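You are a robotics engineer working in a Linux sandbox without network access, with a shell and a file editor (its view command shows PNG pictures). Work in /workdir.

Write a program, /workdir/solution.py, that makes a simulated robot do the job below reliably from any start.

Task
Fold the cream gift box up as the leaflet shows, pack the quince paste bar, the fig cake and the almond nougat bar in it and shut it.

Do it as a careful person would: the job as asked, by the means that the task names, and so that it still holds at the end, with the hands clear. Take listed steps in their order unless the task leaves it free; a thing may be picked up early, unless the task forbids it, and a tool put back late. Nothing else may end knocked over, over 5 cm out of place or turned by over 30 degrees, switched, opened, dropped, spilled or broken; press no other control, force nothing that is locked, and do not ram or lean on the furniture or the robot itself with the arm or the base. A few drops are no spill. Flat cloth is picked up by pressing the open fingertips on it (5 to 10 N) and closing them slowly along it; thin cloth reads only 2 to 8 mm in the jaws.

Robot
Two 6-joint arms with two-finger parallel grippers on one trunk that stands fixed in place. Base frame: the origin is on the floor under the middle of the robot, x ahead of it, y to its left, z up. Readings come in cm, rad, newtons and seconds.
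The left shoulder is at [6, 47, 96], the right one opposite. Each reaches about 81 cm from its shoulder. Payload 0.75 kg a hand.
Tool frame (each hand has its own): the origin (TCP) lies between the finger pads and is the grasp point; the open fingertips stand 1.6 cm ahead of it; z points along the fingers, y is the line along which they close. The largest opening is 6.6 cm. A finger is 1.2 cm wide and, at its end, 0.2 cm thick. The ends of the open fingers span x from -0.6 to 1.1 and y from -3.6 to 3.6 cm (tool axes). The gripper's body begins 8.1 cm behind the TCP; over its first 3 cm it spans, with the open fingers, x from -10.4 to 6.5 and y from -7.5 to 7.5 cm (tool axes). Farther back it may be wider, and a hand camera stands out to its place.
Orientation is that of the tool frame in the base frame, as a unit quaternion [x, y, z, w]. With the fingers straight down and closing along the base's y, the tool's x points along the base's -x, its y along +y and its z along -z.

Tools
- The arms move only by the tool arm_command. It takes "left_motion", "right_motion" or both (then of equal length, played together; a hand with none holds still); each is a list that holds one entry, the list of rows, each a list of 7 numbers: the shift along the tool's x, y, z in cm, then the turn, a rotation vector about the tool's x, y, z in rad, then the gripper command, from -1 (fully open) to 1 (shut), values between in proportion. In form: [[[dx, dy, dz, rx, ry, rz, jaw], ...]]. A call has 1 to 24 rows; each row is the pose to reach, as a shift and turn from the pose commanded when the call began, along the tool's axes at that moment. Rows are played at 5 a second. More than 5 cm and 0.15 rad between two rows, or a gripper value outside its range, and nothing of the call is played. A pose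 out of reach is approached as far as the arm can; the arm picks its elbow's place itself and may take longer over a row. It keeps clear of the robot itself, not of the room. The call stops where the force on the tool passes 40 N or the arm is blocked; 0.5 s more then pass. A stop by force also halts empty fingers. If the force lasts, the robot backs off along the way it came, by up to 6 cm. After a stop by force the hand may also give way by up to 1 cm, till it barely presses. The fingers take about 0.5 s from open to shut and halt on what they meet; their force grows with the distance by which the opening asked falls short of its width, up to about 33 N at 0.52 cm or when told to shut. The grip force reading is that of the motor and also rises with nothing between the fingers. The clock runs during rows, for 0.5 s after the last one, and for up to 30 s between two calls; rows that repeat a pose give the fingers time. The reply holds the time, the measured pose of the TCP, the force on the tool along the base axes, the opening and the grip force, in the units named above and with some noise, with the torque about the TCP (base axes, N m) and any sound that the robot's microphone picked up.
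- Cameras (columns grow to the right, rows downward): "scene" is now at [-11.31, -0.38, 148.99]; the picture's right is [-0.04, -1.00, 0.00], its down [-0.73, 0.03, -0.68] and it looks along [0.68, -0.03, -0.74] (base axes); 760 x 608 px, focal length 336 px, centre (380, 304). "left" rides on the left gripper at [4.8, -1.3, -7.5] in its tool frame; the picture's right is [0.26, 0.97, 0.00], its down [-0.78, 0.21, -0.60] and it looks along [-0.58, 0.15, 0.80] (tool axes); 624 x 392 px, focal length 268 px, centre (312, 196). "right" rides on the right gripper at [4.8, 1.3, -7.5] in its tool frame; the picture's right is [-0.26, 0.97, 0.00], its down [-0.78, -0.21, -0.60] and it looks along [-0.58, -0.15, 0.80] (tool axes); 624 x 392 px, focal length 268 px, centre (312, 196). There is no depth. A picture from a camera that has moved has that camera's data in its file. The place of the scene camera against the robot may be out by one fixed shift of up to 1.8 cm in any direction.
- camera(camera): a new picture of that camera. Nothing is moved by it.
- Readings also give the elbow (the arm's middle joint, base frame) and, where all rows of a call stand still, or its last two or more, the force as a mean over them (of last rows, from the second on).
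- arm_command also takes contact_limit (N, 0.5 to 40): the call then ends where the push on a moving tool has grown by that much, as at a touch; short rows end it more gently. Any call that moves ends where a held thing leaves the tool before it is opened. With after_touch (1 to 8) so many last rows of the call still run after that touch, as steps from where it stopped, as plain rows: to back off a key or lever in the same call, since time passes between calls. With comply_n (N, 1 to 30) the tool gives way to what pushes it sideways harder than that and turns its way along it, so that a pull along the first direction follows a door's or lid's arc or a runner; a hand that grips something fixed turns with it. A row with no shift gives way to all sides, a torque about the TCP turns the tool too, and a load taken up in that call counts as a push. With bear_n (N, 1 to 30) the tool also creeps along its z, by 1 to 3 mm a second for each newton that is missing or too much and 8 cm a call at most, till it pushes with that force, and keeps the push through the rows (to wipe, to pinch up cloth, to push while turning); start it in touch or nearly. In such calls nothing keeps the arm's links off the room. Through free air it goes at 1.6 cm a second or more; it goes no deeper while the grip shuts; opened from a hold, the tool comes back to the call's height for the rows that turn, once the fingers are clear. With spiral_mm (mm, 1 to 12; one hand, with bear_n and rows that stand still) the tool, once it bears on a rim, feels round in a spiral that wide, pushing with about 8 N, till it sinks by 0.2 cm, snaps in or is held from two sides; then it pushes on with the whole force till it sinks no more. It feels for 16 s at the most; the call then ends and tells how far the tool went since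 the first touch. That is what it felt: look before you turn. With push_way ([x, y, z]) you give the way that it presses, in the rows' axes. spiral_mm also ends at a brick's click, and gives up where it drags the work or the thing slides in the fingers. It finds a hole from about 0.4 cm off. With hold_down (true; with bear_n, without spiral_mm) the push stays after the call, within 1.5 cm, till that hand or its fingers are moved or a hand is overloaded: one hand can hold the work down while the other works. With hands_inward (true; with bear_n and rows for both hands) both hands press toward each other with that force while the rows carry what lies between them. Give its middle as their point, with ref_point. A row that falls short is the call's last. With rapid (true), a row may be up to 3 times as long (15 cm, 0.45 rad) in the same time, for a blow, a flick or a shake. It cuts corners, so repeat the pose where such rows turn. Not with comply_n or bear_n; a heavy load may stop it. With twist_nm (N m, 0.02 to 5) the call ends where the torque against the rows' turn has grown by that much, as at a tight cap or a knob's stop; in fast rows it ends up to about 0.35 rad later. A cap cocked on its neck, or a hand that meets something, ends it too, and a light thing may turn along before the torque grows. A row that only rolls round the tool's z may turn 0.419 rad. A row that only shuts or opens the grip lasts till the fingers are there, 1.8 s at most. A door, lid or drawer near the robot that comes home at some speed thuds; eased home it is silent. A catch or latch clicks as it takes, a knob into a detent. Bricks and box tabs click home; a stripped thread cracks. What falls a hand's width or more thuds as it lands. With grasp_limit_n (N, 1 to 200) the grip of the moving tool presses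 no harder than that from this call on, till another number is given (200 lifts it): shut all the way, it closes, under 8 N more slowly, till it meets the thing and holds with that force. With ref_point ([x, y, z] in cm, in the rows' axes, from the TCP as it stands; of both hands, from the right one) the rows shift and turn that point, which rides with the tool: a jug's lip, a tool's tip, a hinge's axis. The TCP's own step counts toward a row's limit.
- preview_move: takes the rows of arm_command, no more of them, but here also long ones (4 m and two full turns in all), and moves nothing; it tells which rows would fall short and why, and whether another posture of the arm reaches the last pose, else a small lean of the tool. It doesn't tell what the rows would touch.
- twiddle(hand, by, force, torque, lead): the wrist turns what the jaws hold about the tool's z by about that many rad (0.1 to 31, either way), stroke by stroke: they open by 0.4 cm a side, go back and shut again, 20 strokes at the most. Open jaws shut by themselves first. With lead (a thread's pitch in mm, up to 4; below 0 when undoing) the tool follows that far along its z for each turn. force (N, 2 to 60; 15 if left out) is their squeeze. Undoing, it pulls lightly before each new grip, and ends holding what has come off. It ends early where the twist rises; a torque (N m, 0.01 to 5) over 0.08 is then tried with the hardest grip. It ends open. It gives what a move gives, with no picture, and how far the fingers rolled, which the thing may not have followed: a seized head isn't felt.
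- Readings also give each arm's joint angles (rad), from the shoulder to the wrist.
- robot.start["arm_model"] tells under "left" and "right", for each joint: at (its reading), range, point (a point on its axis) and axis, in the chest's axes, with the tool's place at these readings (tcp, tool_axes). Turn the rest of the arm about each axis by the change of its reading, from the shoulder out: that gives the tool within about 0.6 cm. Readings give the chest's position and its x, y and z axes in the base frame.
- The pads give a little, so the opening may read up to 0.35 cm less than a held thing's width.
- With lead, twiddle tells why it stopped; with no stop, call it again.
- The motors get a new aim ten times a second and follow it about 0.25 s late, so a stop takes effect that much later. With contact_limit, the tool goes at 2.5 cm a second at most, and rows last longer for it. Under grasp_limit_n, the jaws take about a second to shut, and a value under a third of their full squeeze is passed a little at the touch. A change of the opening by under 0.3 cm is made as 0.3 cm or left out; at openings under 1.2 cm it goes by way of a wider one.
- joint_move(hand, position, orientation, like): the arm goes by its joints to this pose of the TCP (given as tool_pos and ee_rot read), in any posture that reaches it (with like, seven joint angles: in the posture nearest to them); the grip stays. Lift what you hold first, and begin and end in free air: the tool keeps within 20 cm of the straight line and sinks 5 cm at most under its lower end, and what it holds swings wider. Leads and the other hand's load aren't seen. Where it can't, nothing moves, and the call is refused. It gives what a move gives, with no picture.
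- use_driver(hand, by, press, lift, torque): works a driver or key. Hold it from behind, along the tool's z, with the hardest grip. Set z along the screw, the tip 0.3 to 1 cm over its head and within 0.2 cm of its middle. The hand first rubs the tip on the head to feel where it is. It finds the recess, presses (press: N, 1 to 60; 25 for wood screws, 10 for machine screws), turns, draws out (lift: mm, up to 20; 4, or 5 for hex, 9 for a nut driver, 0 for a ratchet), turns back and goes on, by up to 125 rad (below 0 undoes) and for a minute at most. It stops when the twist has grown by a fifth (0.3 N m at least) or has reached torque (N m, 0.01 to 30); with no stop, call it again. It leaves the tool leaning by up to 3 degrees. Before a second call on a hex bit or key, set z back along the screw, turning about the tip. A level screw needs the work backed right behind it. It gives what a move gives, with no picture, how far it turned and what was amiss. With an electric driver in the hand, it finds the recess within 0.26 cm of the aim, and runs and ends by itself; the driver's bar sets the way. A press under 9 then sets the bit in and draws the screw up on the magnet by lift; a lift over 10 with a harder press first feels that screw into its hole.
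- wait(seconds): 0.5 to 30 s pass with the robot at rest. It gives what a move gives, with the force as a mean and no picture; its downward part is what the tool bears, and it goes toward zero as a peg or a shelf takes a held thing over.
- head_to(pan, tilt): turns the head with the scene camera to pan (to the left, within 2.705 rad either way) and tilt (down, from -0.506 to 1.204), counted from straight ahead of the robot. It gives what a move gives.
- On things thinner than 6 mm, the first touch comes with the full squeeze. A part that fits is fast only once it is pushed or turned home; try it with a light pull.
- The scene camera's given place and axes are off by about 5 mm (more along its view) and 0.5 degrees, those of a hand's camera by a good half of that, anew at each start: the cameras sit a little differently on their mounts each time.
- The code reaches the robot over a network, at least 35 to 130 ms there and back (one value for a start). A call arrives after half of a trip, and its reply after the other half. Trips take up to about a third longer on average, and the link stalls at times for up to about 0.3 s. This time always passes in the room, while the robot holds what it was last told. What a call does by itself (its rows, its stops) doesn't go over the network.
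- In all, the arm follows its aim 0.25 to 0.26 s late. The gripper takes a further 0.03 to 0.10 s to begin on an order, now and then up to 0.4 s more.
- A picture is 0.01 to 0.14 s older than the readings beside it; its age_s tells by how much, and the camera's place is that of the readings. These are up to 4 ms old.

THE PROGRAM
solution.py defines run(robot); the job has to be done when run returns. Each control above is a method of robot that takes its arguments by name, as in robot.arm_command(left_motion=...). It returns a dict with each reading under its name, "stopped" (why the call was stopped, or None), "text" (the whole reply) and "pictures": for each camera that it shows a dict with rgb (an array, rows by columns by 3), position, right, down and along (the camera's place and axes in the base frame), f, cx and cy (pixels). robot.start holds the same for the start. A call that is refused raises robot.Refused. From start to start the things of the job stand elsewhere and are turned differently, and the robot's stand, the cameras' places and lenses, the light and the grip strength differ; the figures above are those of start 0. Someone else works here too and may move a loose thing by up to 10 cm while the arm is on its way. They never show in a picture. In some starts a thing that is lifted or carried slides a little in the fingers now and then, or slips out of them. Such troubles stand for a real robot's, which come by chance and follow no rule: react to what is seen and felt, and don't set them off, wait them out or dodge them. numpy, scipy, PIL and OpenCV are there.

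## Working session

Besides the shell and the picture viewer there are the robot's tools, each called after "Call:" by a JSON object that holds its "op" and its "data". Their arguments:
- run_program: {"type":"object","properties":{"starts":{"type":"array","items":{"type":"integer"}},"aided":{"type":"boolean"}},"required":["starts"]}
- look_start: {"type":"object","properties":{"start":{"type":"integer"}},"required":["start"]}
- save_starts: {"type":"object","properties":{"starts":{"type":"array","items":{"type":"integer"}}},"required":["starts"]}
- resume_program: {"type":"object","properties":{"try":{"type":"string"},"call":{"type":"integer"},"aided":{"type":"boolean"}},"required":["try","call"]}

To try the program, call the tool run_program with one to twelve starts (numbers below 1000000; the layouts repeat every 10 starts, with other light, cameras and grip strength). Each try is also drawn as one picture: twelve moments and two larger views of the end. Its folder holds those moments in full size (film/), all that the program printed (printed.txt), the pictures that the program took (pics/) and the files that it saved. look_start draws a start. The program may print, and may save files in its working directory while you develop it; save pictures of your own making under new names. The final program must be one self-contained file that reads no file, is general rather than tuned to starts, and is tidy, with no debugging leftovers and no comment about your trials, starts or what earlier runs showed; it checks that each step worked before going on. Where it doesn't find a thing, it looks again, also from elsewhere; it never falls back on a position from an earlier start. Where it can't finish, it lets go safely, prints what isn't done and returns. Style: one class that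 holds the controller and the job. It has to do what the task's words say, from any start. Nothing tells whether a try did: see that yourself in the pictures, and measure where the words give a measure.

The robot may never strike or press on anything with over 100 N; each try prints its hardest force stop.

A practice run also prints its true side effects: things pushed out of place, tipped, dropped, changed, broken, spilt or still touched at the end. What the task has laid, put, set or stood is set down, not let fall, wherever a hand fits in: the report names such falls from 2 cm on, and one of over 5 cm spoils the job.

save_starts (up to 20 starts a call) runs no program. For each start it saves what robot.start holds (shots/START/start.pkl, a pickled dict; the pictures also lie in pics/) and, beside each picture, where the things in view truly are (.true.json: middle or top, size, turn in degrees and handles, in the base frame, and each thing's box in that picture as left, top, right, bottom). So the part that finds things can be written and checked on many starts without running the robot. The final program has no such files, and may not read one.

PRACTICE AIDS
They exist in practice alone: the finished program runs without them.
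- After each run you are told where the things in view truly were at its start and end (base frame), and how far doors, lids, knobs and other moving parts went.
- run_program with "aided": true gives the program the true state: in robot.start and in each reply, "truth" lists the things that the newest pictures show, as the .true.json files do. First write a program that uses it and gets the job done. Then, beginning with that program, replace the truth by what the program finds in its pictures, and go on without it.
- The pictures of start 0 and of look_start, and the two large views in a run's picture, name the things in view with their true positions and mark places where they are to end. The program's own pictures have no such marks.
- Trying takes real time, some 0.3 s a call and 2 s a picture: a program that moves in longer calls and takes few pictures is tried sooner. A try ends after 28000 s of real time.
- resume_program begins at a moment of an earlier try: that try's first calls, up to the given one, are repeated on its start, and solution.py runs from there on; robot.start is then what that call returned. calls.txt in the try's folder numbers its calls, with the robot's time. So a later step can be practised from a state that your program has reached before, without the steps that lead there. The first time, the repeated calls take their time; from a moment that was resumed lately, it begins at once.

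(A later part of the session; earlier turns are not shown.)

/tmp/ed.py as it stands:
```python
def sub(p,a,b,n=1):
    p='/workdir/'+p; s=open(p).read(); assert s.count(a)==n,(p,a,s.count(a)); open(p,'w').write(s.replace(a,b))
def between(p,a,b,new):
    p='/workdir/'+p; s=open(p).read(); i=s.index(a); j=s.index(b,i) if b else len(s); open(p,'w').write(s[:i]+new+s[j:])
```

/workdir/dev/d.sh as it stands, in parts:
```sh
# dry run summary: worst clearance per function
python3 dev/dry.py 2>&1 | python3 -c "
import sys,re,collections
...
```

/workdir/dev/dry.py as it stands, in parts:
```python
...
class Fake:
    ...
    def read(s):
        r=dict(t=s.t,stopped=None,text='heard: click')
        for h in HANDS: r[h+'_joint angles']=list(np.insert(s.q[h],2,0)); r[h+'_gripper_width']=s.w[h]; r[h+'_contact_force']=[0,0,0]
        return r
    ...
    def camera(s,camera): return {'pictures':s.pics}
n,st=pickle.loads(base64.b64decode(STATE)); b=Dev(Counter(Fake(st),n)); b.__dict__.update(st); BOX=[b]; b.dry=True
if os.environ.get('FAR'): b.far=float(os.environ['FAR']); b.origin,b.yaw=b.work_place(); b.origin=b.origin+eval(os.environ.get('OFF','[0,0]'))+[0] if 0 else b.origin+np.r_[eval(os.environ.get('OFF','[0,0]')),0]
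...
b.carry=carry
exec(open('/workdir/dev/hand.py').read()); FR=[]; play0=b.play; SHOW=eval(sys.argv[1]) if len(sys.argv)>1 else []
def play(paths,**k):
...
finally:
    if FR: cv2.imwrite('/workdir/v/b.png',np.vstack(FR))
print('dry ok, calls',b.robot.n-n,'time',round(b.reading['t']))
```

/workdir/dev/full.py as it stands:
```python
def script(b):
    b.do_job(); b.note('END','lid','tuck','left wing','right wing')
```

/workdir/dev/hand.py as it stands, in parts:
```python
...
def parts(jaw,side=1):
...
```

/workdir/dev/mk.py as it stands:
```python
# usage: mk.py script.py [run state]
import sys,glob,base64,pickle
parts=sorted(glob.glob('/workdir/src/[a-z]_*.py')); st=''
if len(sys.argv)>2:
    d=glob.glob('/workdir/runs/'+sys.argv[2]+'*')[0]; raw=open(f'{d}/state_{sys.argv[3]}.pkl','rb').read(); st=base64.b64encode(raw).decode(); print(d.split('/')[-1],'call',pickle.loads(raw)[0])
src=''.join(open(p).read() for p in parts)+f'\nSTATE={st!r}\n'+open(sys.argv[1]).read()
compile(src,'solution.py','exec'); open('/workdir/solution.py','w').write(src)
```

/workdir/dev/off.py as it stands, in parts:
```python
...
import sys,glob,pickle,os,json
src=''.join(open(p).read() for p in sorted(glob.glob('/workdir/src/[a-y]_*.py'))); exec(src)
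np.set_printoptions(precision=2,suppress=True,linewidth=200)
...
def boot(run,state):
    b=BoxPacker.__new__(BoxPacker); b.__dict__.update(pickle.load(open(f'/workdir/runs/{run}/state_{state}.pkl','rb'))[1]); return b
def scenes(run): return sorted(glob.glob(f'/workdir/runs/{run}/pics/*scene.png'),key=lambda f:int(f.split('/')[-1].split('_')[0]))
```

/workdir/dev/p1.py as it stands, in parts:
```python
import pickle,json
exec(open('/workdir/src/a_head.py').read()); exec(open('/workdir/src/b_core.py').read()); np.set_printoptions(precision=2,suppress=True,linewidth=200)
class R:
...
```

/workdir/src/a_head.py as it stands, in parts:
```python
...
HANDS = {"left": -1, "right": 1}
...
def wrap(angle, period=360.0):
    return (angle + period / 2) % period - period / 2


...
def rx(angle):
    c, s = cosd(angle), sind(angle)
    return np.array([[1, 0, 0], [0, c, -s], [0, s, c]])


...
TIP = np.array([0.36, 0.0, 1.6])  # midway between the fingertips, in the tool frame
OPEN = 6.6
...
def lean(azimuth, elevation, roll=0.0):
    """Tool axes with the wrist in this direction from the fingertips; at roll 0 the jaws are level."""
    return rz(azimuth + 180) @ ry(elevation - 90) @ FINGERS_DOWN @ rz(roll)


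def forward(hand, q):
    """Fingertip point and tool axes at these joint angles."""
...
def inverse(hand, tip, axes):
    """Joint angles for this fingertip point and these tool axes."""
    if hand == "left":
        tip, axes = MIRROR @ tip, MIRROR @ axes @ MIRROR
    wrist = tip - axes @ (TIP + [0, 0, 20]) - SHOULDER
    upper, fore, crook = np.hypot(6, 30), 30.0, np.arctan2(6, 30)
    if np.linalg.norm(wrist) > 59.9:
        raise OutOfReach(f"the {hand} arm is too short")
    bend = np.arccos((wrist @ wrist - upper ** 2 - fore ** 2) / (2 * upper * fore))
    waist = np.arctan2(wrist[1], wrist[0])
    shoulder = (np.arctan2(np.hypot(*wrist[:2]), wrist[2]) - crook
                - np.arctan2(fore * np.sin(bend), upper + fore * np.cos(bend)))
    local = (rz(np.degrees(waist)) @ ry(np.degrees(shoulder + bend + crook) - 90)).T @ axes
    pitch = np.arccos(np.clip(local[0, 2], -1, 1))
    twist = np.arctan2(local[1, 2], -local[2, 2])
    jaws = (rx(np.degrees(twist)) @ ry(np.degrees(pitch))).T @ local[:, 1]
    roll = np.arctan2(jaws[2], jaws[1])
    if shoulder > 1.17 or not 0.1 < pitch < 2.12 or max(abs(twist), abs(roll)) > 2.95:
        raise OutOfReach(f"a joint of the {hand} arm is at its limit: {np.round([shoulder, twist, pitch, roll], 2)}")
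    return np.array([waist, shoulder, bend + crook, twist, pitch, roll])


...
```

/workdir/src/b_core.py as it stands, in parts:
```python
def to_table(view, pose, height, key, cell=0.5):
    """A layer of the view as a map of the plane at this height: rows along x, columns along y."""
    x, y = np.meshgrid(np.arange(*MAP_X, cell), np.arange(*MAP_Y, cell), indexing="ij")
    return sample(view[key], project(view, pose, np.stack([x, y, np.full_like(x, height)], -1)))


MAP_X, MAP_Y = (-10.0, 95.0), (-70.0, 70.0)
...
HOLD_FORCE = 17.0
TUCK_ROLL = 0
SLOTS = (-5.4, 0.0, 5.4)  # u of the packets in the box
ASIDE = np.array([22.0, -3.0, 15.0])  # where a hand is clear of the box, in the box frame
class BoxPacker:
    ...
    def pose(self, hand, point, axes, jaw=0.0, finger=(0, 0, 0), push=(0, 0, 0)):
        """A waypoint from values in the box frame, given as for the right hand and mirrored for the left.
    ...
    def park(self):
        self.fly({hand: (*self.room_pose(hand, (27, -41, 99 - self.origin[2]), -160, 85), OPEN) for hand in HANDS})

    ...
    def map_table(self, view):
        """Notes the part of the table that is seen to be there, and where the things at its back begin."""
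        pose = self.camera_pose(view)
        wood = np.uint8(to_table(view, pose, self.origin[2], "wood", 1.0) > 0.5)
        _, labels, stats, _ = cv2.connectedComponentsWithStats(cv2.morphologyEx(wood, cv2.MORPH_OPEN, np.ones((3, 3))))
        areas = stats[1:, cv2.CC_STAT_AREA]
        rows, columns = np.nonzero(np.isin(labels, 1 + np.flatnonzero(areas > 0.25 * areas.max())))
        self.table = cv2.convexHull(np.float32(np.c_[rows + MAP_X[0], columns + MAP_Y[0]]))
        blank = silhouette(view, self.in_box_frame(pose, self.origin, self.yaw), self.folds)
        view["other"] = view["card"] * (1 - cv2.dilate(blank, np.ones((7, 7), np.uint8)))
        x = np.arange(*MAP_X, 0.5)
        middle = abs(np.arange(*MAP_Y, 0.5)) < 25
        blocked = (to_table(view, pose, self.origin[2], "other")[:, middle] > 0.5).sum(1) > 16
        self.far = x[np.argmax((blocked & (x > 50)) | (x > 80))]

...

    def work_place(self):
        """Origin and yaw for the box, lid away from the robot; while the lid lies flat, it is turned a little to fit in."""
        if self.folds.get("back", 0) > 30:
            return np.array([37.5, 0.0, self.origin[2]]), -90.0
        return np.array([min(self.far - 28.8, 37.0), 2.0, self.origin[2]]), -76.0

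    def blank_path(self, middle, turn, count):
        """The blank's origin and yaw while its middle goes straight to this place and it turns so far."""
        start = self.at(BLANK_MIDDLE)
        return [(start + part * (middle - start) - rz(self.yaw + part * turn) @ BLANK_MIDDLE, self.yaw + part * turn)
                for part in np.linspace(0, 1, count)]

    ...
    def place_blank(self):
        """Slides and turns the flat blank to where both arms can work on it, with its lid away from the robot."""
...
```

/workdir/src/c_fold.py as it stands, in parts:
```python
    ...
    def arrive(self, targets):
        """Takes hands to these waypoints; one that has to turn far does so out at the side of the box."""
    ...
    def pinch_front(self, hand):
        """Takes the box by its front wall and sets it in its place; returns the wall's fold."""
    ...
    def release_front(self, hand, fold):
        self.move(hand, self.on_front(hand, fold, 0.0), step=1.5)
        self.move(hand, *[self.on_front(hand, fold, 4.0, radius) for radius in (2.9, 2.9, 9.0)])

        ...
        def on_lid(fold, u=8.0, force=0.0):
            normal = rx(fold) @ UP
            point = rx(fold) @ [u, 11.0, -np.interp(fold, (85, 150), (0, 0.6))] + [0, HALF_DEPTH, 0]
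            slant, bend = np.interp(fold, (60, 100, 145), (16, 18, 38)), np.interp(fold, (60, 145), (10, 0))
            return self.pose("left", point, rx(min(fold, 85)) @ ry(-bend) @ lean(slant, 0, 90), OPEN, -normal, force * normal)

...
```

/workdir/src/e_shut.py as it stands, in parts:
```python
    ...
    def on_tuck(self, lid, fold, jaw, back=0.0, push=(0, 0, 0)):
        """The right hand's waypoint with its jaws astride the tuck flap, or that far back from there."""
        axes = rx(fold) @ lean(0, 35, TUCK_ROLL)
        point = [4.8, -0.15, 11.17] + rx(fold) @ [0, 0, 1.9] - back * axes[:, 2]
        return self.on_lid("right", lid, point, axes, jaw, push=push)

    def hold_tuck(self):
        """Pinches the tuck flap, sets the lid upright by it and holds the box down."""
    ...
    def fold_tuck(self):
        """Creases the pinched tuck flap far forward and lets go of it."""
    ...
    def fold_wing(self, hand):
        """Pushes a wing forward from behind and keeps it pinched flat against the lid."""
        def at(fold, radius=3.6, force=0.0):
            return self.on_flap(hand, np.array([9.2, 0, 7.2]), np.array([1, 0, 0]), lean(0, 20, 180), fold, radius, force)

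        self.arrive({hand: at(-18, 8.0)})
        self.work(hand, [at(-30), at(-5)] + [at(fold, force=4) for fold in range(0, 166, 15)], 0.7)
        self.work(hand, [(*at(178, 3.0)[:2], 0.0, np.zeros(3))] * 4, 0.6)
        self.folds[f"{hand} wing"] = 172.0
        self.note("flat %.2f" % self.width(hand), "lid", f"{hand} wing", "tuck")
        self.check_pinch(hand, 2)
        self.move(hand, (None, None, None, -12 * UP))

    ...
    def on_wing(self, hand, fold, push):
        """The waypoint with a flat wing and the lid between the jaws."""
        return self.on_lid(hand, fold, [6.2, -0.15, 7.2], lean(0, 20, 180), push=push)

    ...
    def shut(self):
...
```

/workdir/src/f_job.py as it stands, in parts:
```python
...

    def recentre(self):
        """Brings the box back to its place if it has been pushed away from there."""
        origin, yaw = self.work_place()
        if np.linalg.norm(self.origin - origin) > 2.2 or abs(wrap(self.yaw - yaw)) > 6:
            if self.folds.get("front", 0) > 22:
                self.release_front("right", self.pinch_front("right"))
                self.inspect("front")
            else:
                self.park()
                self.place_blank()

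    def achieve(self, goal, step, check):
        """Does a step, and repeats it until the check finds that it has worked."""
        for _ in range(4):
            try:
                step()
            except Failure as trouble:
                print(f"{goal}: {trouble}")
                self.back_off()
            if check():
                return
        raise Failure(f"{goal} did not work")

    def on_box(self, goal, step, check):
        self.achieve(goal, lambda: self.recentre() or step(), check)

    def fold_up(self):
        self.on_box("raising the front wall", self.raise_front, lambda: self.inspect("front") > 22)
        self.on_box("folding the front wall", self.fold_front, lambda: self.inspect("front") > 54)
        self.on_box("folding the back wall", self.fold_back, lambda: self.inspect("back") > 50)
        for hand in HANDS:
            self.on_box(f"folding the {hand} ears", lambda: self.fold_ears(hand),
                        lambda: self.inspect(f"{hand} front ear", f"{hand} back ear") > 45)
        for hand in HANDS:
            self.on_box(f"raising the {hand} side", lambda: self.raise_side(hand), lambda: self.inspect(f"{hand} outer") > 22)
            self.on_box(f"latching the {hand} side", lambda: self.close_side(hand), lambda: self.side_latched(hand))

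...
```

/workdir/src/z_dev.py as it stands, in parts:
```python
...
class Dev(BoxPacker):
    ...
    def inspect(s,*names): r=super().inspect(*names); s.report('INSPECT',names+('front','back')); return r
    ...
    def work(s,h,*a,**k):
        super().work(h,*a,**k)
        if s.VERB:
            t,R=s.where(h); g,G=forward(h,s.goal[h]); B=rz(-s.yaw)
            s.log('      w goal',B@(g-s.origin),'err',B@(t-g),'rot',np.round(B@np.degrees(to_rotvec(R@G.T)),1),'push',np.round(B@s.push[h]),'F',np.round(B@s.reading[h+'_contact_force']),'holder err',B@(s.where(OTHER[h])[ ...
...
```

```bash
cd /workdir && cat > dev/scan2.py <<'E'
# joint margins and platform clearance of steps at given box places
import glob,sys
src=''.join(open(p).read() for p in sorted(glob.glob('/workdir/src/[a-y]_*.py')))
src=src.replace('if shoulder > 1.17 or not 0.1 < pitch < 2.12 or max(abs(twist), abs(roll)) > 2.95','if 0')
exec(src); exec(open('/workdir/dev/hand.py').read())
np.set_printoptions(precision=2,suppress=True,linewidth=200)
class S(BoxPacker):
    def __init__(s,place,folds,latched=(),place2=None):
        s.origin=np.array([*place[:2],74.]); s.yaw=place[2]; s.place=place2 or place; s.folds=dict(folds); s.latched=set(latched); s.clicks=2
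        s.goal={h:inverse(h,*s.pose(h,ASIDE,lean(0,85))[:2]) for h in HANDS}; s.jaw={h:OPEN for h in HANDS}; s.push={h:np.zeros(3) for h in HANDS}; s.Q={h:[] for h in HANDS}
    def work_place(s): return np.array([*s.place[:2],74.]),s.place[2]
    def play(s,paths,**k):
        for h,p in paths.items():
            s.Q[h]+=[(r[0],r[1]) for r in p]; s.goal[h],s.jaw[h],s.push[h]=p[-1][0],float(p[-1][1]),p[-1][2]
        return True
    def note(s,*a,**k): pass
    mark=confirm=check_pinch=track=take=note
    def width(s,h): return 0.3
    def tipbox(s,h): return 0
    def where(s,h): return forward(h,s.goal[h])
    def summary(s):
        out=[]
        for h,L in s.Q.items():
            if not L: continue
            Q=np.array([q for q,j in L]); pl=9
            for q,j in L[::2]:
                t,R=forward(h,q)
                for n,(P,eq,Sm) in parts(round(float(j)*2)/2,HANDS[h]).items():
                    W=t+(Sm-TIP)@R.T; pl=min(pl,np.maximum(W[:,0]-19.5,W[:,2]-83).min())
            f=lambda v,bad:('%.2f'%v)+('!' if bad else ' ')
            out.append(f"{h[0]} sh{f(Q[:,1].max(),Q[:,1].max()>1.12)} tw{f(abs(Q[:,3]).max(),abs(Q[:,3]).max()>2.8)} p{f(Q[:,4].min(),Q[:,4].min()<0.25)}{f(Q[:,4].max(),Q[:,4].max()>2.05)} ro{f(abs(Q[:,5]).max(),abs(Q[:,5]).max()>2.8)} pl{f(pl,pl<0.3)}")
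        return ' | '.join(out)
def go(fn,place,folds={},latched=(),args=(),place2=None):
    s=S(place,folds,latched,place2)
    try: getattr(s,fn)(*args); return s.summary()
    except OutOfReach as e: return 'X '+str(e)
E
cat > /tmp/a.py <<'E'
exec(open('/workdir/dev/scan2.py').read())
for fn,folds in (('raise_front',{}),('fold_front',{'front':42}),('fold_back',{'front':72})):
    print(fn)
    for x in (33.7,36.5):
        for yaw in (-76,-83,-90):
            for y in (2,-3):
                print(' ',(x,y,yaw),go(fn,(x,y,yaw),folds))
E
python3 /tmp/a.py
```

```text
raise_front
  (33.7, 2, -76) l sh0.73  tw1.27  p0.48 0.94  ro2.02  pl3.28  | r sh0.60  tw2.43  p0.58 1.09  ro1.47  pl-0.24!
  (33.7, -3, -76) l sh0.83  tw1.14  p0.49 0.96  ro1.90  pl3.28  | r sh0.58  tw2.34  p0.52 1.06  ro1.54  pl-0.24!
  (33.7, 2, -83) l sh0.74  tw1.19  p0.58 0.96  ro2.06  pl3.44  | r sh0.59  tw2.72  p0.52 1.04  ro1.56  pl-1.42!
  (33.7, -3, -83) l sh0.84  tw1.05  p0.59 0.98  ro1.95  pl3.44  | r sh0.58  tw2.63  p0.46 1.10  ro1.64  pl-1.42!
  (33.7, 2, -90) l sh0.76  tw1.11  p0.67 1.08  ro2.10  pl3.77  | r sh0.59  tw3.02! p0.48 1.07  ro1.58  pl-2.46!
  (33.7, -3, -90) l sh0.85  tw1.00  p0.69 1.01  ro2.00  pl3.77  | r sh0.60  tw2.93! p0.41 1.20  ro1.65  pl-2.46!
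  (36.5, 2, -76) l sh0.77  tw1.17  p0.53 0.95  ro2.00  pl5.95  | r sh0.62  tw2.32  p0.63 1.13  ro1.40  pl2.39 
  (36.5, -3, -76) l sh0.87  tw1.09  p0.54 0.98  ro1.88  pl5.95  | r sh0.59  tw2.23  p0.57 1.10  ro1.45  pl2.39 
  (36.5, 2, -83) l sh0.78  tw1.11  p0.63 0.99  ro2.05  pl6.24  | r sh0.60  tw2.61  p0.57 1.07  ro1.50  pl0.32 
  (36.5, -3, -83) l sh0.88  tw0.99  p0.65 1.00  ro1.94  pl6.24  | r sh0.58  tw2.52  p0.51 1.05  ro1.57  pl0.32 
  (36.5, 2, -90) l sh0.80  tw1.04  p0.72 1.11  ro2.09  pl6.57  | r sh0.60  tw2.91! p0.53 1.03  ro1.56  pl-1.13!
  (36.5, -3, -90) l sh0.90  tw0.95  p0.75 1.05  ro1.99  pl6.57  | r sh0.58  tw2.81! p0.46 1.12  ro1.62  pl-1.13!
fold_front
  (33.7, 2, -76) r sh1.23! tw0.72  p0.26 1.78  ro1.22  pl0.42 
  (33.7, -3, -76) r sh1.08  tw0.67  p0.18!1.68  ro1.38  pl0.42 
  (33.7, 2, -83) r sh1.12! tw0.77  p0.26 1.62  ro1.12  pl-0.25!
  (33.7, -3, -83) r sh1.01  tw0.73  p0.16!1.56  ro1.24  pl-0.25!
  (33.7, 2, -90) r sh1.04  tw0.83  p0.30 1.48  ro1.04  pl-0.25!
  (33.7, -3, -90) r sh0.94  tw0.80  p0.19!1.45  ro1.16  pl-0.25!
  (36.5, 2, -76) X the right arm is too short
  (36.5, -3, -76) r sh1.17! tw0.66  p0.23!1.78  ro1.43  pl1.96 
  (36.5, 2, -83) r sh1.23! tw0.76  p0.28 1.72  ro1.12  pl1.17 
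  (36.5, -3, -83) r sh1.08  tw0.71  p0.19!1.65  ro1.24  pl1.17 
  (36.5, 2, -90) r sh1.12! tw0.81  p0.31 1.57  ro1.03  pl0.27!
  (36.5, -3, -90) r sh1.01  tw0.78  p0.21!1.52  ro1.15  pl0.27!
fold_back
  (33.7, 2, -76) l sh0.75  tw2.76  p0.57 1.10  ro2.92! pl-1.63! | r sh0.76  tw1.29  p0.33 1.03  ro2.36  pl1.16 
  (33.7, -3, -76) l sh0.79  tw2.89! p0.48 1.04  ro2.95! pl-1.63! | r sh0.67  tw1.26  p0.27 1.11  ro2.46  pl1.16 
  (33.7, 2, -83) l sh0.82  tw2.48  p0.63 1.12  ro2.81! pl-0.55! | r sh0.74  tw1.51  p0.31 0.94  ro2.46  pl0.23!
  (33.7, -3, -83) l sh0.87  tw2.60  p0.55 1.05  ro2.81! pl-0.55! | r sh0.65  tw1.48  p0.22!0.99  ro2.56  pl0.23!
  (33.7, 2, -90) l sh0.91  tw2.23  p0.70 1.16  ro2.68  pl0.46  | r sh0.72  tw1.78  p0.30 0.91  ro2.59  pl-0.25!
  (33.7, -3, -90) l sh0.97  tw2.33  p0.63 1.09  ro2.67  pl0.46  | r sh0.64  tw1.74  p0.21!0.88  ro2.69  pl-0.25!
  (36.5, 2, -76) l sh0.80  tw2.67  p0.57 1.08  ro2.87! pl0.38  | r sh0.80  tw1.21  p0.38 1.07  ro2.28  pl3.15 
  (36.5, -3, -76) l sh0.84  tw2.80  p0.48 1.01  ro2.89! pl0.38  | r sh0.71  tw1.19  p0.32 1.14  ro2.38  pl3.15 
  (36.5, 2, -83) l sh0.88  tw2.39  p0.64 1.11  ro2.74  pl0.54  | r sh0.78  tw1.41  p0.34 0.97  ro2.37  pl2.24 
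  (36.5, -3, -83) l sh0.93  tw2.50  p0.56 1.04  ro2.74  pl0.54  | r sh0.69  tw1.38  p0.27 1.02  ro2.47  pl2.24 
  (36.5, 2, -90) l sh0.98  tw2.14  p0.72 1.18  ro2.61  pl2.23  | r sh0.76  tw1.66  p0.34 0.94  ro2.49  pl1.42 
  (36.5, -3, -90) l sh1.05  tw2.24  p0.65 1.11  ro2.59  pl2.23  | r sh0.68  tw1.62  p0.24!0.90  ro2.59  pl1.42 
```

```bash
cd /workdir && python3 - <<'E'
exec(open('/tmp/ed.py').read())
between('src/b_core.py','    def work_place(self):','    def blank_path','''    def work_place(self):
        """Origin and yaw for the box, lid away from the robot; the flat blank lies a little askew, to leave room for the hand."""
        x = max(37.0, self.table[..., 0].min() + 8.5)
        if self.folds.get("back", 0) > 30:
            return np.array([x + 0.5, 0.0, self.origin[2]]), -90.0
        if self.folds.get("front", 0) > 22:
            return np.array([min(self.far - 28.0, x - 0.5), -1.0, self.origin[2]]), -90.0
        return np.array([min(self.far - 28.8, x - 0.5), 2.0, self.origin[2]]), -76.0

''')
sub('src/b_core.py','''        wood = np.uint8(to_table(view, pose, self.origin[2], "wood", 1.0) > 0.5)
''','''        wood = np.uint8((to_table(view, pose, self.origin[2], "wood", 1.0) > 0.5) & (abs(np.arange(*MAP_Y)) < 48))
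''')
between('src/f_job.py','    def recentre(self):','    def achieve','''    def recentre(self, slack):
        """Brings the box back to its place if it has been pushed more than this far from there."""
        origin, yaw = self.work_place()
        if np.linalg.norm(self.origin - origin) > slack or abs(wrap(self.yaw - yaw)) > 3 * slack:
            if self.folds.get("front", 0) > 22:
                self.release_front("right", self.pinch_front("right"))
                self.inspect("front")
            else:
                self.park()
                self.place_blank()

''')
sub('src/f_job.py','''    def on_box(self, goal, step, check):
        self.achieve(goal, lambda: self.recentre() or step(), check)''','''    def on_box(self, goal, step, check, slack=2.2):
        self.achieve(goal, lambda: self.recentre(slack) or step(), check)''')
sub('src/f_job.py','lambda: self.inspect("front") > 54)','lambda: self.inspect("front") > 54, slack=7.0)')
E
cat > /tmp/a.py <<'E'
exec(open('/workdir/dev/scan2.py').read())
for x in (34.5,36.5,38):
    print(x,go('fold_front',(x-0.5,2,-76),{'front':42},place2=(x,-1,-90)),'||',go('fold_back',(x,-1,-90),{'front':72}))
F={'front':88,'back':88,'lid':2}
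for h in HANDS: F.update({f'{h} outer':90,f'{h} top':80,f'{h} inner':99,f'{h} front ear':89,f'{h} back ear':89})
S.tuck=lambda s:(s.hold_tuck(),s.fold_wing('left'),s.fold_tuck())
def mk(az,el,roll):
    def on_tuck(self, lid, fold, jaw, back=0.0, push=(0, 0, 0)):
        axes = rx(fold) @ lean(az, el, roll)
        point = [4.8, -0.15, 11.17] + rx(fold) @ [0, 0, 1.9] - back * axes[:, 2]
        return self.on_lid("right", lid, point, axes, jaw, push=push)
    return on_tuck
for roll in (0,180):
    for el in (10,20,35,50):
        S.on_tuck=mk(0,el,roll); print(roll,el,go('tuck',(37.5,0,-90),F,HANDS))
E
python3 /tmp/a.py
```

```text
34.5 r sh1.00  tw0.81  p0.24!1.48  ro1.13  pl0.28! || l sh0.97  tw2.26  p0.66 1.12  ro2.65  pl0.54  | r sh0.68  tw1.73  p0.26 0.90  ro2.62  pl-0.24!
36.5 r sh1.05  tw0.79  p0.25!1.53  ro1.16  pl1.07  || l sh1.02  tw2.20  p0.68 1.14  ro2.60  pl2.23  | r sh0.71  tw1.64  p0.28 0.91  ro2.55  pl1.42 
38 r sh1.09  tw0.78  p0.26 1.58  ro1.20  pl2.26  || l sh1.07  tw2.16  p0.69 1.15  ro2.56  pl3.73  | r sh0.73  tw1.58  p0.30 0.93  ro2.50  pl2.64 
0 10 l sh0.65  tw1.72  p0.98 1.19  ro0.92  pl7.50  | r sh0.75  tw2.28  p0.79 1.36  ro3.14! pl7.45 
0 20 l sh0.65  tw1.72  p0.98 1.19  ro0.92  pl7.50  | r sh0.79  tw2.56  p0.79 1.46  ro3.10! pl6.32 
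0 35 l sh0.65  tw1.72  p0.98 1.19  ro0.92  pl7.50  | r sh0.86  tw3.00! p0.46 1.62  ro3.08! pl4.28 
0 50 l sh0.65  tw1.72  p0.98 1.19  ro0.92  pl7.50  | r sh0.94  tw3.12! p0.06!1.75  ro2.92! pl2.12 
180 10 l sh0.65  tw1.72  p0.98 1.19  ro0.92  pl7.50  | r sh0.74  tw2.27  p1.02 1.55  ro1.80  pl8.01 
180 20 l sh0.65  tw1.72  p0.98 1.19  ro0.92  pl7.50  | r sh0.78  tw2.54  p0.84 1.45  ro1.92  pl8.14 
180 35 l sh0.65  tw1.72  p0.98 1.19  ro0.92  pl7.50  | r sh0.85  tw2.98! p0.47 1.62  ro2.01  pl6.25 
180 50 l sh0.65  tw1.72  p0.98 1.19  ro0.92  pl7.50  | r sh0.93  tw3.06! p0.08!1.75  ro2.02  pl2.74 
```

```bash
cd /workdir && cat > dev/s26.py <<'E'
def script(b):
    b.latched=set(HANDS); b.folds={'front':88,'back':88,'lid':2,'left wing':18}
    for h in HANDS: b.folds.update({f'{h} outer':90,f'{h} top':80,f'{h} inner':99,f'{h} front ear':89,f'{h} back ear':89})
    b.origin,b.yaw=b.work_place(); b.inspect('lid'); b.shut()
E
python3 - <<'E'
exec(open('/tmp/ed.py').read())
sub('src/e_shut.py','lean(0, 35, TUCK_ROLL)','lean(0, 24, 180)')
sub('src/b_core.py','TUCK_ROLL = 0\n','')
sub('dev/dry.py',"b.__dict__.update(st); BOX","b.__dict__.update(st); b.__dict__.setdefault('table',np.float32([[[22,-48]],[[22,48]],[[88,48]],[[88,-48]]])); BOX")
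E
python3 dev/mk.py dev/s26.py 058_start8 ready && FAR=62.5 python3 dev/dry.py | cut -c1-250
```

```text
058_start8 call 86
#95 shut/hold_tuck 1 R.f+|tuck:-0.9@0 R.f-|tuck:0.6@0
#99 shut/hold_tuck 7 R.f+|tuck:-0.9@1 R.f-|tuck:0.1@6
#108 shut/fold_wing 28 R.f+|tuck:-0.9@1 R.f-|tuck:0.6@1 L.f+|left wing:0.0@27 L.f-|left wing:0.5@27 L.f-|lid:0.5@27
#109 shut/fold_wing 4 L.f+|left wing:-1.3@1 R.f+|tuck:-0.9@1 L.f-|lid:-0.2@1 L.f-|left wing:-0.2@1 L.f+|lid:-0.2@1 R.f-|tuck:0.6@1
#113 shut/fold_wing 3 L.f+|left wing:-0.4@1 L.f-|lid:-0.2@1 L.f-|left wing:-0.2@1 L.f+|lid:-0.2@1
#114 shut/fold_tuck 15 R.f+|tuck:-0.9@1 R.f-|tuck:0.6@1
#118 shut/fold_tuck 12 R.f-|right wing:0.8@11
#123 shut/fold_tuck 6 R.f+|tuck:0.4@1
#131 shut/fold_wing 28 L.f+|left wing:-0.4@1 L.f-|lid:-0.2@1 L.f-|left wing:-0.2@1 L.f+|lid:-0.2@1 R.f-|right wing:-0.1@9 R.f+|right wing:0.5@23
#132 shut/fold_wing 4 L.f+|left wing:-0.4@1 R.f+|right wing:-0.2@1 R.f+|lid:-0.2@1 L.f-|lid:-0.2@1 L.f-|left wing:-0.2@1 L.f+|lid:-0.2@1
#136 shut/fold_wing 3 R.f-|right wing:-0.4@1 R.f+|lid:-0.2@1 R.f+|right wing:-0.2@1 R.f-|lid:-0.2@1
#137 shut/lower_lid 10 L.f-|lid:-0.1@1 R.f+|lid:-0.1@1 L.f-|left wing:-0.1@1 R.f+|right wing:-0.1@1 L.f+|left wing:0.5@1 R.f-|right wing:0.5@1
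#141 lower_lid/let_go_lid 14 R.f+|lid:0.2@1 R.f+|right wing:0.2@1 R.f-|right wing:0.7@1
#148 shut/tuck_in 5 R.f-|tuck:-0.0@4 R.f+|tuck:-0.0@4
#152 tuck_in/both 15 L.f-|lid:-0.7@1 L.f-|left wing:-0.7@1 R.f-|tuck:-0.8@14 L.f+|left wing:-0.1@1 R.f+|tuck:-0.8@13 L.f+|lid:0.3@1
#156 tuck_in/both 8 R.f-|tuck:-0.9@1 R.f+|tuck:-0.8@1 L.f-|lid:-0.3@1 L.f-|left wing:-0.3@1 L.f+|left wing:0.3@1 L.f+|lid:0.7@1
#160 tuck_in/both 9 R.f-|tuck:-0.1@1 R.f+|tuck:0.1@1 L.f+|left top:0.6@8 L.f+|left outer:0.6@8 L.f+|left inner:0.6@8
#164 shut/tuck_in 17 L.f+|left top:0.6@1 L.f+|left outer:0.6@1 L.f+|left inner:0.6@1 R.f-|front:0.8@1 R.f+|front:0.8@1 R.f-|tuck:-1.0@15
#168 tuck_in/let_go_lid 13 L.f+|left outer:-0.1@1 L.f+|left top:-0.1@1 L.f+|left inner:-0.0@1 L.f+|left front ear:0.5@1
#172 shut/tuck_in 10 R.f-|tuck:-1.1@3 R.f+|tuck:-1.0@1
#176 shut/tuck_in 3 R.f-|tuck:0.2@1 R.f+|tuck:0.4@1
#180 tuck_in/withdraw 9 R.f-|tuck:-1.0@5 R.f+|tuck:-0.8@5
dry ok, calls 98 time 106
```

```bash
cd /workdir && python3 dev/mk.py dev/full.py 068_start9 packing; ls runs | tail -3
```

```text
068_start9 call 599
068_start8
068_start9
069_start2
```

Call:
{"op": "resume_program", "data": {"try": "068_start9", "call": 599, "aided": true}}

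```text
start 9: the program ran to its end; ended at 1132 s after 101 calls; force stops 1, the hardest at 40 N; side effects: none; picture: runs/070_start9/film.png
truly, at the start (base frame, cm): cream gift box middle [32.5, 8.6, 74.1], turned -163.0 degrees; quince paste bar middle [30.5, 33.7, 75.0], turned -8.0 degrees; cream gift box inside top [32.6, 8.3, 74.3], turned -163.0 degrees; fig cake middle [51.5, 35.0, 75.0], turned -149.0 degrees; almond nougat bar middle [42.2, -29.0, 75.0], turned 20.0 degrees; cream gift box right lid wing middle [26.9, -10.7, 74.1], turned to 0.0 degrees (shut 90.0, open 0.0); cream gift box right back ear middle [23.0, -3.0, 74.1], turned to 0.0 degrees (shut 90.0, open 0.0); cream gift box lid middle [37.5, -7.2, 74.1], turned to -0.0 degrees (shut 90.0, open 0.0); cream gift box back wall middle [35.0, 0.6, 74.1], turned to -0.0 degrees (shut 90.0, open 0.0); cream gift box right outer wall middle [20.1, 4.7, 74.1], turned to -0.0 degrees (shut 90.0, open 0.0); cream gift box tuck flap middle [39.9, -14.8, 74.1], turned to -0.0 degrees (shut 90.0, open 0.0); cream gift box left lid wing middle [48.1, -4.0, 74.1], turned to 0.0 degrees (shut 90.0, open 0.0); cream gift box left back ear middle [46.9, 4.5, 74.1], turned to 0.0 degrees (shut 90.0, open 0.0); cream gift box front wall middle [30.0, 16.6, 74.1], turned to 0.0 degrees (shut 90.0, open 0.0); cream gift box left outer wall middle [44.9, 12.5, 74.1], turned to -0.0 degrees (shut 90.0, open 0.0); cream gift box left front ear middle [41.9, 20.3, 74.1], turned to -0.0 degrees (shut 90.0, open 0.0)
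truly, at the end (base frame, cm): cream gift box middle [39.6, 0.1, 74.1], turned -79.0 degrees; quince paste bar middle [38.5, 5.4, 75.3], turned 10.0 degrees; cream gift box inside top [40.0, 0.2, 74.3], turned -79.0 degrees; fig cake middle [39.7, 0.8, 75.3], turned -168.0 degrees; almond nougat bar middle [40.8, -4.8, 75.3], turned 11.0 degrees; cream gift box left lid wing middle [41.6, 9.4, 85.2], turned to 103.3 degrees (shut 90.0, open 0.0); cream gift box right lid wing middle [46.6, -9.7, 85.2], turned to 24.9 degrees (shut 90.0, open 0.0); cream gift box left wall top middle [37.6, 9.9, 79.5], turned to 80.5 degrees (shut 90.0, open 0.0); cream gift box right wall top middle [41.6, -9.7, 79.5], turned to 81.4 degrees (shut 90.0, open 0.0); cream gift box left outer wall middle [37.5, 10.2, 76.8], turned to 89.5 degrees (shut 90.0, open 0.0); cream gift box right front ear middle [38.4, -10.4, 76.7], turned to 89.5 degrees (shut 90.0, open 0.0); cream gift box left inner wall middle [37.7, 9.5, 77.0], turned to 98.6 degrees (shut 90.0, open 0.0); cream gift box right outer wall middle [41.6, -10.1, 76.8], turned to 89.5 degrees (shut 90.0, open 0.0); cream gift box left back ear middle [40.8, 10.6, 76.7], turned to 89.5 degrees (shut 90.0, open 0.0); cream gift box right inner wall middle [41.5, -9.4, 76.9], turned to 97.7 degrees (shut 90.0, open 0.0); cream gift box tuck flap middle [43.3, 0.8, 92.0], turned to 52.7 degrees (shut 90.0, open 0.0)
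truly, parts that move: cream gift box right lid wing turns from 90 (shut) to 0 (open) degrees: 0 at the start, -2.6 to 36.2 on the way, 24.9 at the end; cream gift box right back ear turns from 90 (shut) to 0 (open) degrees: 0 at the start, -14 to 156.8 on the way, 89.5 at the end; cream gift box lid turns from 90 (shut) to 0 (open) degrees: -0 at the start, -0.3 to 16 on the way, 1.2 at the end; cream gift box back wall turns from 90 (shut) to 0 (open) degrees: -0 at the start, -0 to 91.5 on the way, 89.5 at the end; cream gift box right outer wall turns from 90 (shut) to 0 (open) degrees: -0 at the start, -0.1 to 90.5 on the way, 89.5 at the end; cream gift box tuck flap turns from 90 (shut) to 0 (open) degrees: -0 at the start, -0.3 to 122 on the way, 52.7 at the end; cream gift box left lid wing turns from 90 (shut) to 0 (open) degrees: 0 at the start, 0 to 172 on the way, 103.3 at the end; cream gift box left back ear turns from 90 (shut) to 0 (open) degrees: 0 at the start, -13.9 to 154.4 on the way, 89.5 at the end
```

```bash
cd /workdir; cat runs/070_start9/log.txt | cut -c1-250; cat dev/mont.py
```

```text
#605 976s    INSPECT at [37.7 -0.4] err [-0.09  0.21] 0.4 front:88/? back:88/? lid:5/?
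#613 990s    pinched 0.19 lid:6 tuck:0 box [37.8, -0.6, 74.1] -90.0 F [1 2 0] [ 2 -4  2]
#615 992s    held lid:0 tuck:0 Lwing:17 box [37.8, -0.6, 74.2] -90.0 F [ 1  1 -1] [ 2 -7 12]
#623 1010s    flat 0.65 lid:1 Lwing:172 tuck:0 box [38.2, -0.6, 74.2] -92.0 F [-2 -4  4] [-2  1 10]
#626 1015s    60 lid:3 tuck:56 box [38.3, -0.6, 74.2] -91.0 F [-2 -4 16] [0 1 7]
#628 1018s    125 lid:2 tuck:122 box [38.4, -0.7, 74.2] -91.0 F [ 1  3 14] [ 4 -7  7]
#631 1023s    rest lid:2 tuck:53 box [38.4, -0.7, 74.1] -90.0 F [-1 -1 15] [-4  6 -4]
#638 1037s    flat 0.19 lid:1 Rwing:9 tuck:53 box [38.5, -0.8, 74.1] -90.0 F [-2 -3 16] [ 0 -3  2]
#638 1037s PRINT shutting: the right hand has missed the card
#646 1050s    INSPECT at [38.5 -0.5] err [-0.11  0.32] 0.3 front:88/? back:88/? Lwing:172/104 lid:4/? tuck:118/? Rwing:172/25
#646 1050s MARK shutting_failed
#653 1062s    pinched 0.00 lid:1 tuck:53 box [39.3, -0.7, 74.1] -84.0 F [ 2  3 -1] [ 2 -3  5]
#653 1062s PRINT shutting: the right hand has missed the card
#660 1074s    INSPECT at [39.1 -0.4] err [-0.2  0.3] 0.8 front:88/? back:88/? Lwing:172/103 lid:3/? tuck:118/? Rwing:172/25
#660 1074s MARK shutting_failed+
#662 1077s    confirm bare 0.07 at [39.1 -0.4] err [-0.2  0.3] 0.8 Lwing:172/103 tuck:118/53 Rwing:172/25
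#665 1080s    pinched 0.20 front:89 box [39.3, -0.7, 74.1] -84.0 F [0 0 2] [ 3 -2  6]
#672 1086s    INSPECT at [37.7  0. ] err [-0.18  0.21] 0.8 front:89/? back:88/? Lwing:172/103 Rwing:172/25
#679 1098s    pinched 0.00 lid:1 tuck:53 box [38.7, -0.1, 74.1] -85.0 F [ 3  4 -1] [ 2 -3  3]
#679 1098s PRINT shutting: the right hand has missed the card
#686 1109s    INSPECT at [38.5  0.1] err [-0.24  0.25] 0.9 front:89/? back:88/? Lwing:172/103 lid:3/? tuck:122/53 Rwing:172/25
#686 1109s MARK shutting_failed++
#693 1121s    pinched 0.00 lid:1 tuck:53 box [39.6, 0.1, 74.1] -79.0 F [0 0 2] [ 2 -5  5]
#693 1121s PRINT shutting: the right hand has missed the card
#700 1132s    INSPECT at [39.4  0.4] err [-0.22  0.3 ] 1.0 front:89/? back:88/? Lwing:172/103 lid:3/? tuck:116/53 Rwing:172/25
#700 1132s MARK shutting_failed+++
#700 1132s FAILED ); b.note('END','lid','tuck','left wing','right wing')
    ~~~~~~~~^^
  File "solution.py", line 1518, in do_job
    self.on_box("shutting", self.shut, lambda: self.inspect("lid", "tuck") > 80)
    ~~~~~~~~~~~^^^^^^^^^^^^^^^^^^^^^^^^^^^^^^^^^^^^^^^^^^^^^^^^^^^^^^^^^^^^^^^^^
  File "solution.py", line 1494, in on_box
    self.achieve(goal, lambda: self.recentre(slack) or step(), check)
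    ~~~~~~~~~~~~^^^^^^^^^^^^^^^^^^^^^^^^^^^^^^^^^^^^^^^^^^^^^^^^^^^^^
  File "solution.py", line 1589, in achieve
    super().achieve(goal,step,chk)
    ~~~~~~~~~~~~~~~^^^^^^^^^^^^^^^
  File "solution.py", line 1491, in achieve
    raise Failure(f"{goal} did not work")
<run_path>.Failure: shutting did not work

import sys,glob
from PIL import Image, ImageDraw
# usage: mont.py out cols scale files...
def mont(out,files,cols=2,scale=1.0,rot=True,crop=None):
    ims=[]
    for f in files:
        im=Image.open(f).convert('RGB')
        if rot and ('left' in f or 'right' in f): im=im.rotate(180)
        if crop and ('scene' in f or 'film' in f): im=im.crop(crop)
        ims.append((f,im))
    W=int(624*scale); H=int(392*scale)
    M=Image.new('RGB',(W*cols,H*((len(ims)+cols-1)//cols)))
    for i,(f,im) in enumerate(ims):
        k=min(W/im.width,H/im.height); im=im.resize((int(im.width*k),int(im.height*k)),Image.LANCZOS)
        ImageDraw.Draw(im).text((3,3),f.split('/')[-1],fill=(255,0,0))
        M.paste(im,((i%cols)*W,(i//cols)*H))
    M.save(out)
if __name__=='__main__':
    mont(sys.argv[1],sys.argv[4:],int(sys.argv[2]),float(sys.argv[3]))
```

```bash
cd /workdir && ls runs/070_start9/pics | grep png | tr '\n' ' '; sed -n '625,640p' runs/070_start9/calls.txt | cut -c1-200; ls runs/070_start9/film
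```

```text
656_scene.png 660_scene.png 661_left.png 662_right.png 667_scene.png 670_scene.png 672_scene.png 680_scene.png 683_scene.png 685_scene.png 688_scene.png 695_scene.png 701_scene.png 702_left.png 703_right.png 707_scene.png 710_scene.png 715_scene.png 716_left.png 717_right.png 719_scene.png 722_scene.png 727_scene.png 728_left.png 729_right.png 733_scene.png 736_scene.png 741_scene.png 742_left.png 743_right.png 747_scene.png 750_scene.png 755_scene.png 756_left.png 757_right.png 625 1014.7 s arm_command
626 1014.8 s camera
627 1017.8 s arm_command
628 1017.9 s camera
629 1021.3 s arm_command
630 1023.2 s arm_command
631 1023.3 s camera
632 1024.5 s arm_command
633 1027.0 s arm_command
634 1028.6 s arm_command
635 1034.0 s arm_command
636 1035.3 s arm_command
637 1036.7 s arm_command
638 1036.8 s camera
639 1040.4 s arm_command
640 1041.7 s arm_command
00_0s.png
01_73s.png
02_160s.png
03_328s.png
04_630s.png
05_866s.png
06_976s.png
07_1018s.png
08_1074s.png
09_1094s.png
10_1118s.png
11_1132s.png
```

```bash
cd /workdir && cat > dev/z.py <<'E'
# zoom of scene pictures: z.py run pic... 
import sys,cv2,glob,numpy as np
d=glob.glob('/workdir/runs/'+sys.argv[1]+'*')[0]; ims=[]
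for n in sys.argv[2:]:
    f=sorted(glob.glob(f'{d}/pics/{n}*png'))[0]; im=cv2.imread(f)
    im=cv2.resize(im[175:345,245:515],(540,340),interpolation=cv2.INTER_CUBIC) if 'scene' in f else cv2.resize(im,(540,340),interpolation=cv2.INTER_AREA)
    cv2.putText(im,f.split('/')[-1],(3,14),0,0.5,(0,0,255)); ims.append(im)
while len(ims)%3 and len(ims)>3: ims.append(ims[0]*0)
cv2.imwrite('/workdir/v/b.png',np.vstack([np.hstack(ims[i:i+3]) for i in range(0,len(ims),3)]))
E
python3 dev/z.py 070 672 680 685 688 695 701
```

```text
(no output)
```

View /workdir/v/b.png

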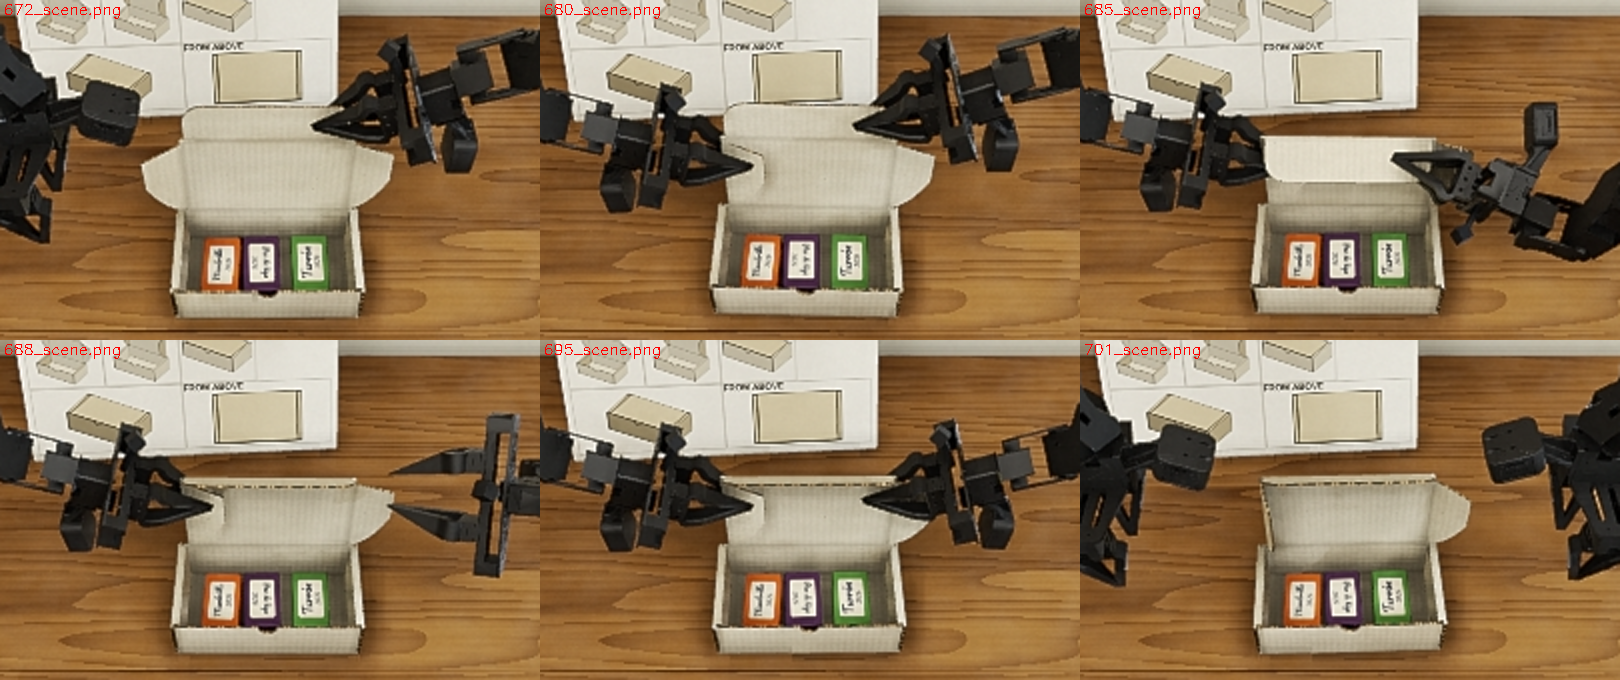

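```bash
cd /workdir && python3 - <<'E'
exec(open('/tmp/ed.py').read())
between('src/e_shut.py','        self.arrive({hand: at(-18, 8.0)})','        self.folds[f"{hand} wing"] = 172.0','''        self.arrive({hand: at(-18, 8.0)})
        self.work(hand, [at(-30), at(-5)], 0.7)
        for first in range(0, 166, 45):
            self.work(hand, [at(fold, force=8) for fold in range(first, min(first + 45, 166), 15)], 0.7)
            self.note(f"{first + 30}", "lid", f"{hand} wing")
        self.work(hand, [self.on_wing(hand, 0, np.zeros(3))] * 4, 0.6)
''')
sub('src/e_shut.py','def at(fold, radius=3.6, force=0.0):\n            return self.on_flap','def at(fold, radius=3.2, force=0.0):\n            return self.on_flap')
E
cat > dev/s27.py <<'E'
def script(b):
    b.inspect('lid'); b.VERB=True; b.shut(); b.inspect('lid','tuck'); b.note('END','lid','tuck','left wing','right wing')
E
python3 dev/mk.py dev/s27.py 068_start9 packing
```

```text
068_start9 call 599
```

Call:
{"op": "resume_program", "data": {"try": "068_start9", "call": 599, "aided": true}}

```text
start 9: the program ran to its end; ended at 1042 s after 53 calls; force stops 0; side effects: gift lid is still touched; gift left dust is still touched; gift right dust is still touched; picture: runs/071_start9/film.png
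truly, at the start (base frame, cm): cream gift box middle [32.5, 8.6, 74.1], turned -163.0 degrees; quince paste bar middle [30.5, 33.7, 75.0], turned -8.0 degrees; cream gift box inside top [32.6, 8.3, 74.3], turned -163.0 degrees; fig cake middle [51.5, 35.0, 75.0], turned -149.0 degrees; almond nougat bar middle [42.2, -29.0, 75.0], turned 20.0 degrees; cream gift box right lid wing middle [26.9, -10.7, 74.1], turned to 0.0 degrees (shut 90.0, open 0.0); cream gift box right back ear middle [23.0, -3.0, 74.1], turned to 0.0 degrees (shut 90.0, open 0.0); cream gift box lid middle [37.5, -7.2, 74.1], turned to -0.0 degrees (shut 90.0, open 0.0); cream gift box back wall middle [35.0, 0.6, 74.1], turned to -0.0 degrees (shut 90.0, open 0.0); cream gift box right outer wall middle [20.1, 4.7, 74.1], turned to -0.0 degrees (shut 90.0, open 0.0); cream gift box tuck flap middle [39.9, -14.8, 74.1], turned to -0.0 degrees (shut 90.0, open 0.0); cream gift box left lid wing middle [48.1, -4.0, 74.1], turned to 0.0 degrees (shut 90.0, open 0.0); cream gift box left back ear middle [46.9, 4.5, 74.1], turned to 0.0 degrees (shut 90.0, open 0.0); cream gift box front wall middle [30.0, 16.6, 74.1], turned to 0.0 degrees (shut 90.0, open 0.0); cream gift box left outer wall middle [44.9, 12.5, 74.1], turned to -0.0 degrees (shut 90.0, open 0.0); cream gift box left front ear middle [41.9, 20.3, 74.1], turned to -0.0 degrees (shut 90.0, open 0.0)
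truly, at the end (base frame, cm): cream gift box middle [38.3, -1.1, 74.1], turned -86.0 degrees; quince paste bar middle [37.8, 4.3, 75.3], turned 2.0 degrees; cream gift box inside top [38.7, -1.1, 74.3], turned -86.0 degrees; fig cake middle [38.5, -0.4, 75.3], turned -175.0 degrees; almond nougat bar middle [38.9, -6.1, 75.3], turned 4.0 degrees; cream gift box left lid wing middle [43.0, 6.5, 85.2], turned to 172.0 degrees (shut 90.0, open 0.0); cream gift box right lid wing middle [44.0, -11.8, 85.2], turned to 14.7 degrees (shut 90.0, open 0.0); cream gift box lid middle [43.8, -0.8, 85.0], turned to 1.1 degrees (shut 90.0, open 0.0); cream gift box tuck flap middle [41.7, -0.9, 92.0], turned to 52.3 degrees (shut 90.0, open 0.0); cream gift box left wall top middle [37.6, 8.8, 79.5], turned to 80.6 degrees (shut 90.0, open 0.0); cream gift box right wall top middle [39.0, -11.1, 79.5], turned to 81.5 degrees (shut 90.0, open 0.0); cream gift box right back ear middle [42.2, -10.9, 76.6], turned to 89.5 degrees (shut 90.0, open 0.0); cream gift box left inner wall middle [37.6, 8.5, 77.0], turned to 98.6 degrees (shut 90.0, open 0.0); cream gift box left outer wall middle [37.6, 9.2, 76.8], turned to 89.5 degrees (shut 90.0, open 0.0); cream gift box right inner wall middle [39.0, -10.8, 76.9], turned to 97.7 degrees (shut 90.0, open 0.0); cream gift box right outer wall middle [39.0, -11.5, 76.8], turned to 89.5 degrees (shut 90.0, open 0.0)
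truly, parts that move: cream gift box right lid wing turns from 90 (shut) to 0 (open) degrees: 0 at the start, 0 to 65.2 on the way, 14.7 at the end; cream gift box right back ear turns from 90 (shut) to 0 (open) degrees: 0 at the start, 0 to 89.5 on the way, 89.5 at the end; cream gift box lid turns from 90 (shut) to 0 (open) degrees: -0 at the start, -1.7 to 5.1 on the way, 1.1 at the end; cream gift box back wall turns from 90 (shut) to 0 (open) degrees: -0 at the start, -0 to 90 on the way, 90 at the end; cream gift box right outer wall turns from 90 (shut) to 0 (open) degrees: -0 at the start, -0 to 89.5 on the way, 89.5 at the end; cream gift box tuck flap turns from 90 (shut) to 0 (open) degrees: -0 at the start, -0.6 to 121 on the way, 52.3 at the end; cream gift box left lid wing turns from 90 (shut) to 0 (open) degrees: 0 at the start, 0 to 172 on the way, 172 at the end; cream gift box left back ear turns from 90 (shut) to 0 (open) degrees: 0 at the start, 0 to 89.5 on the way, 89.5 at the end
```

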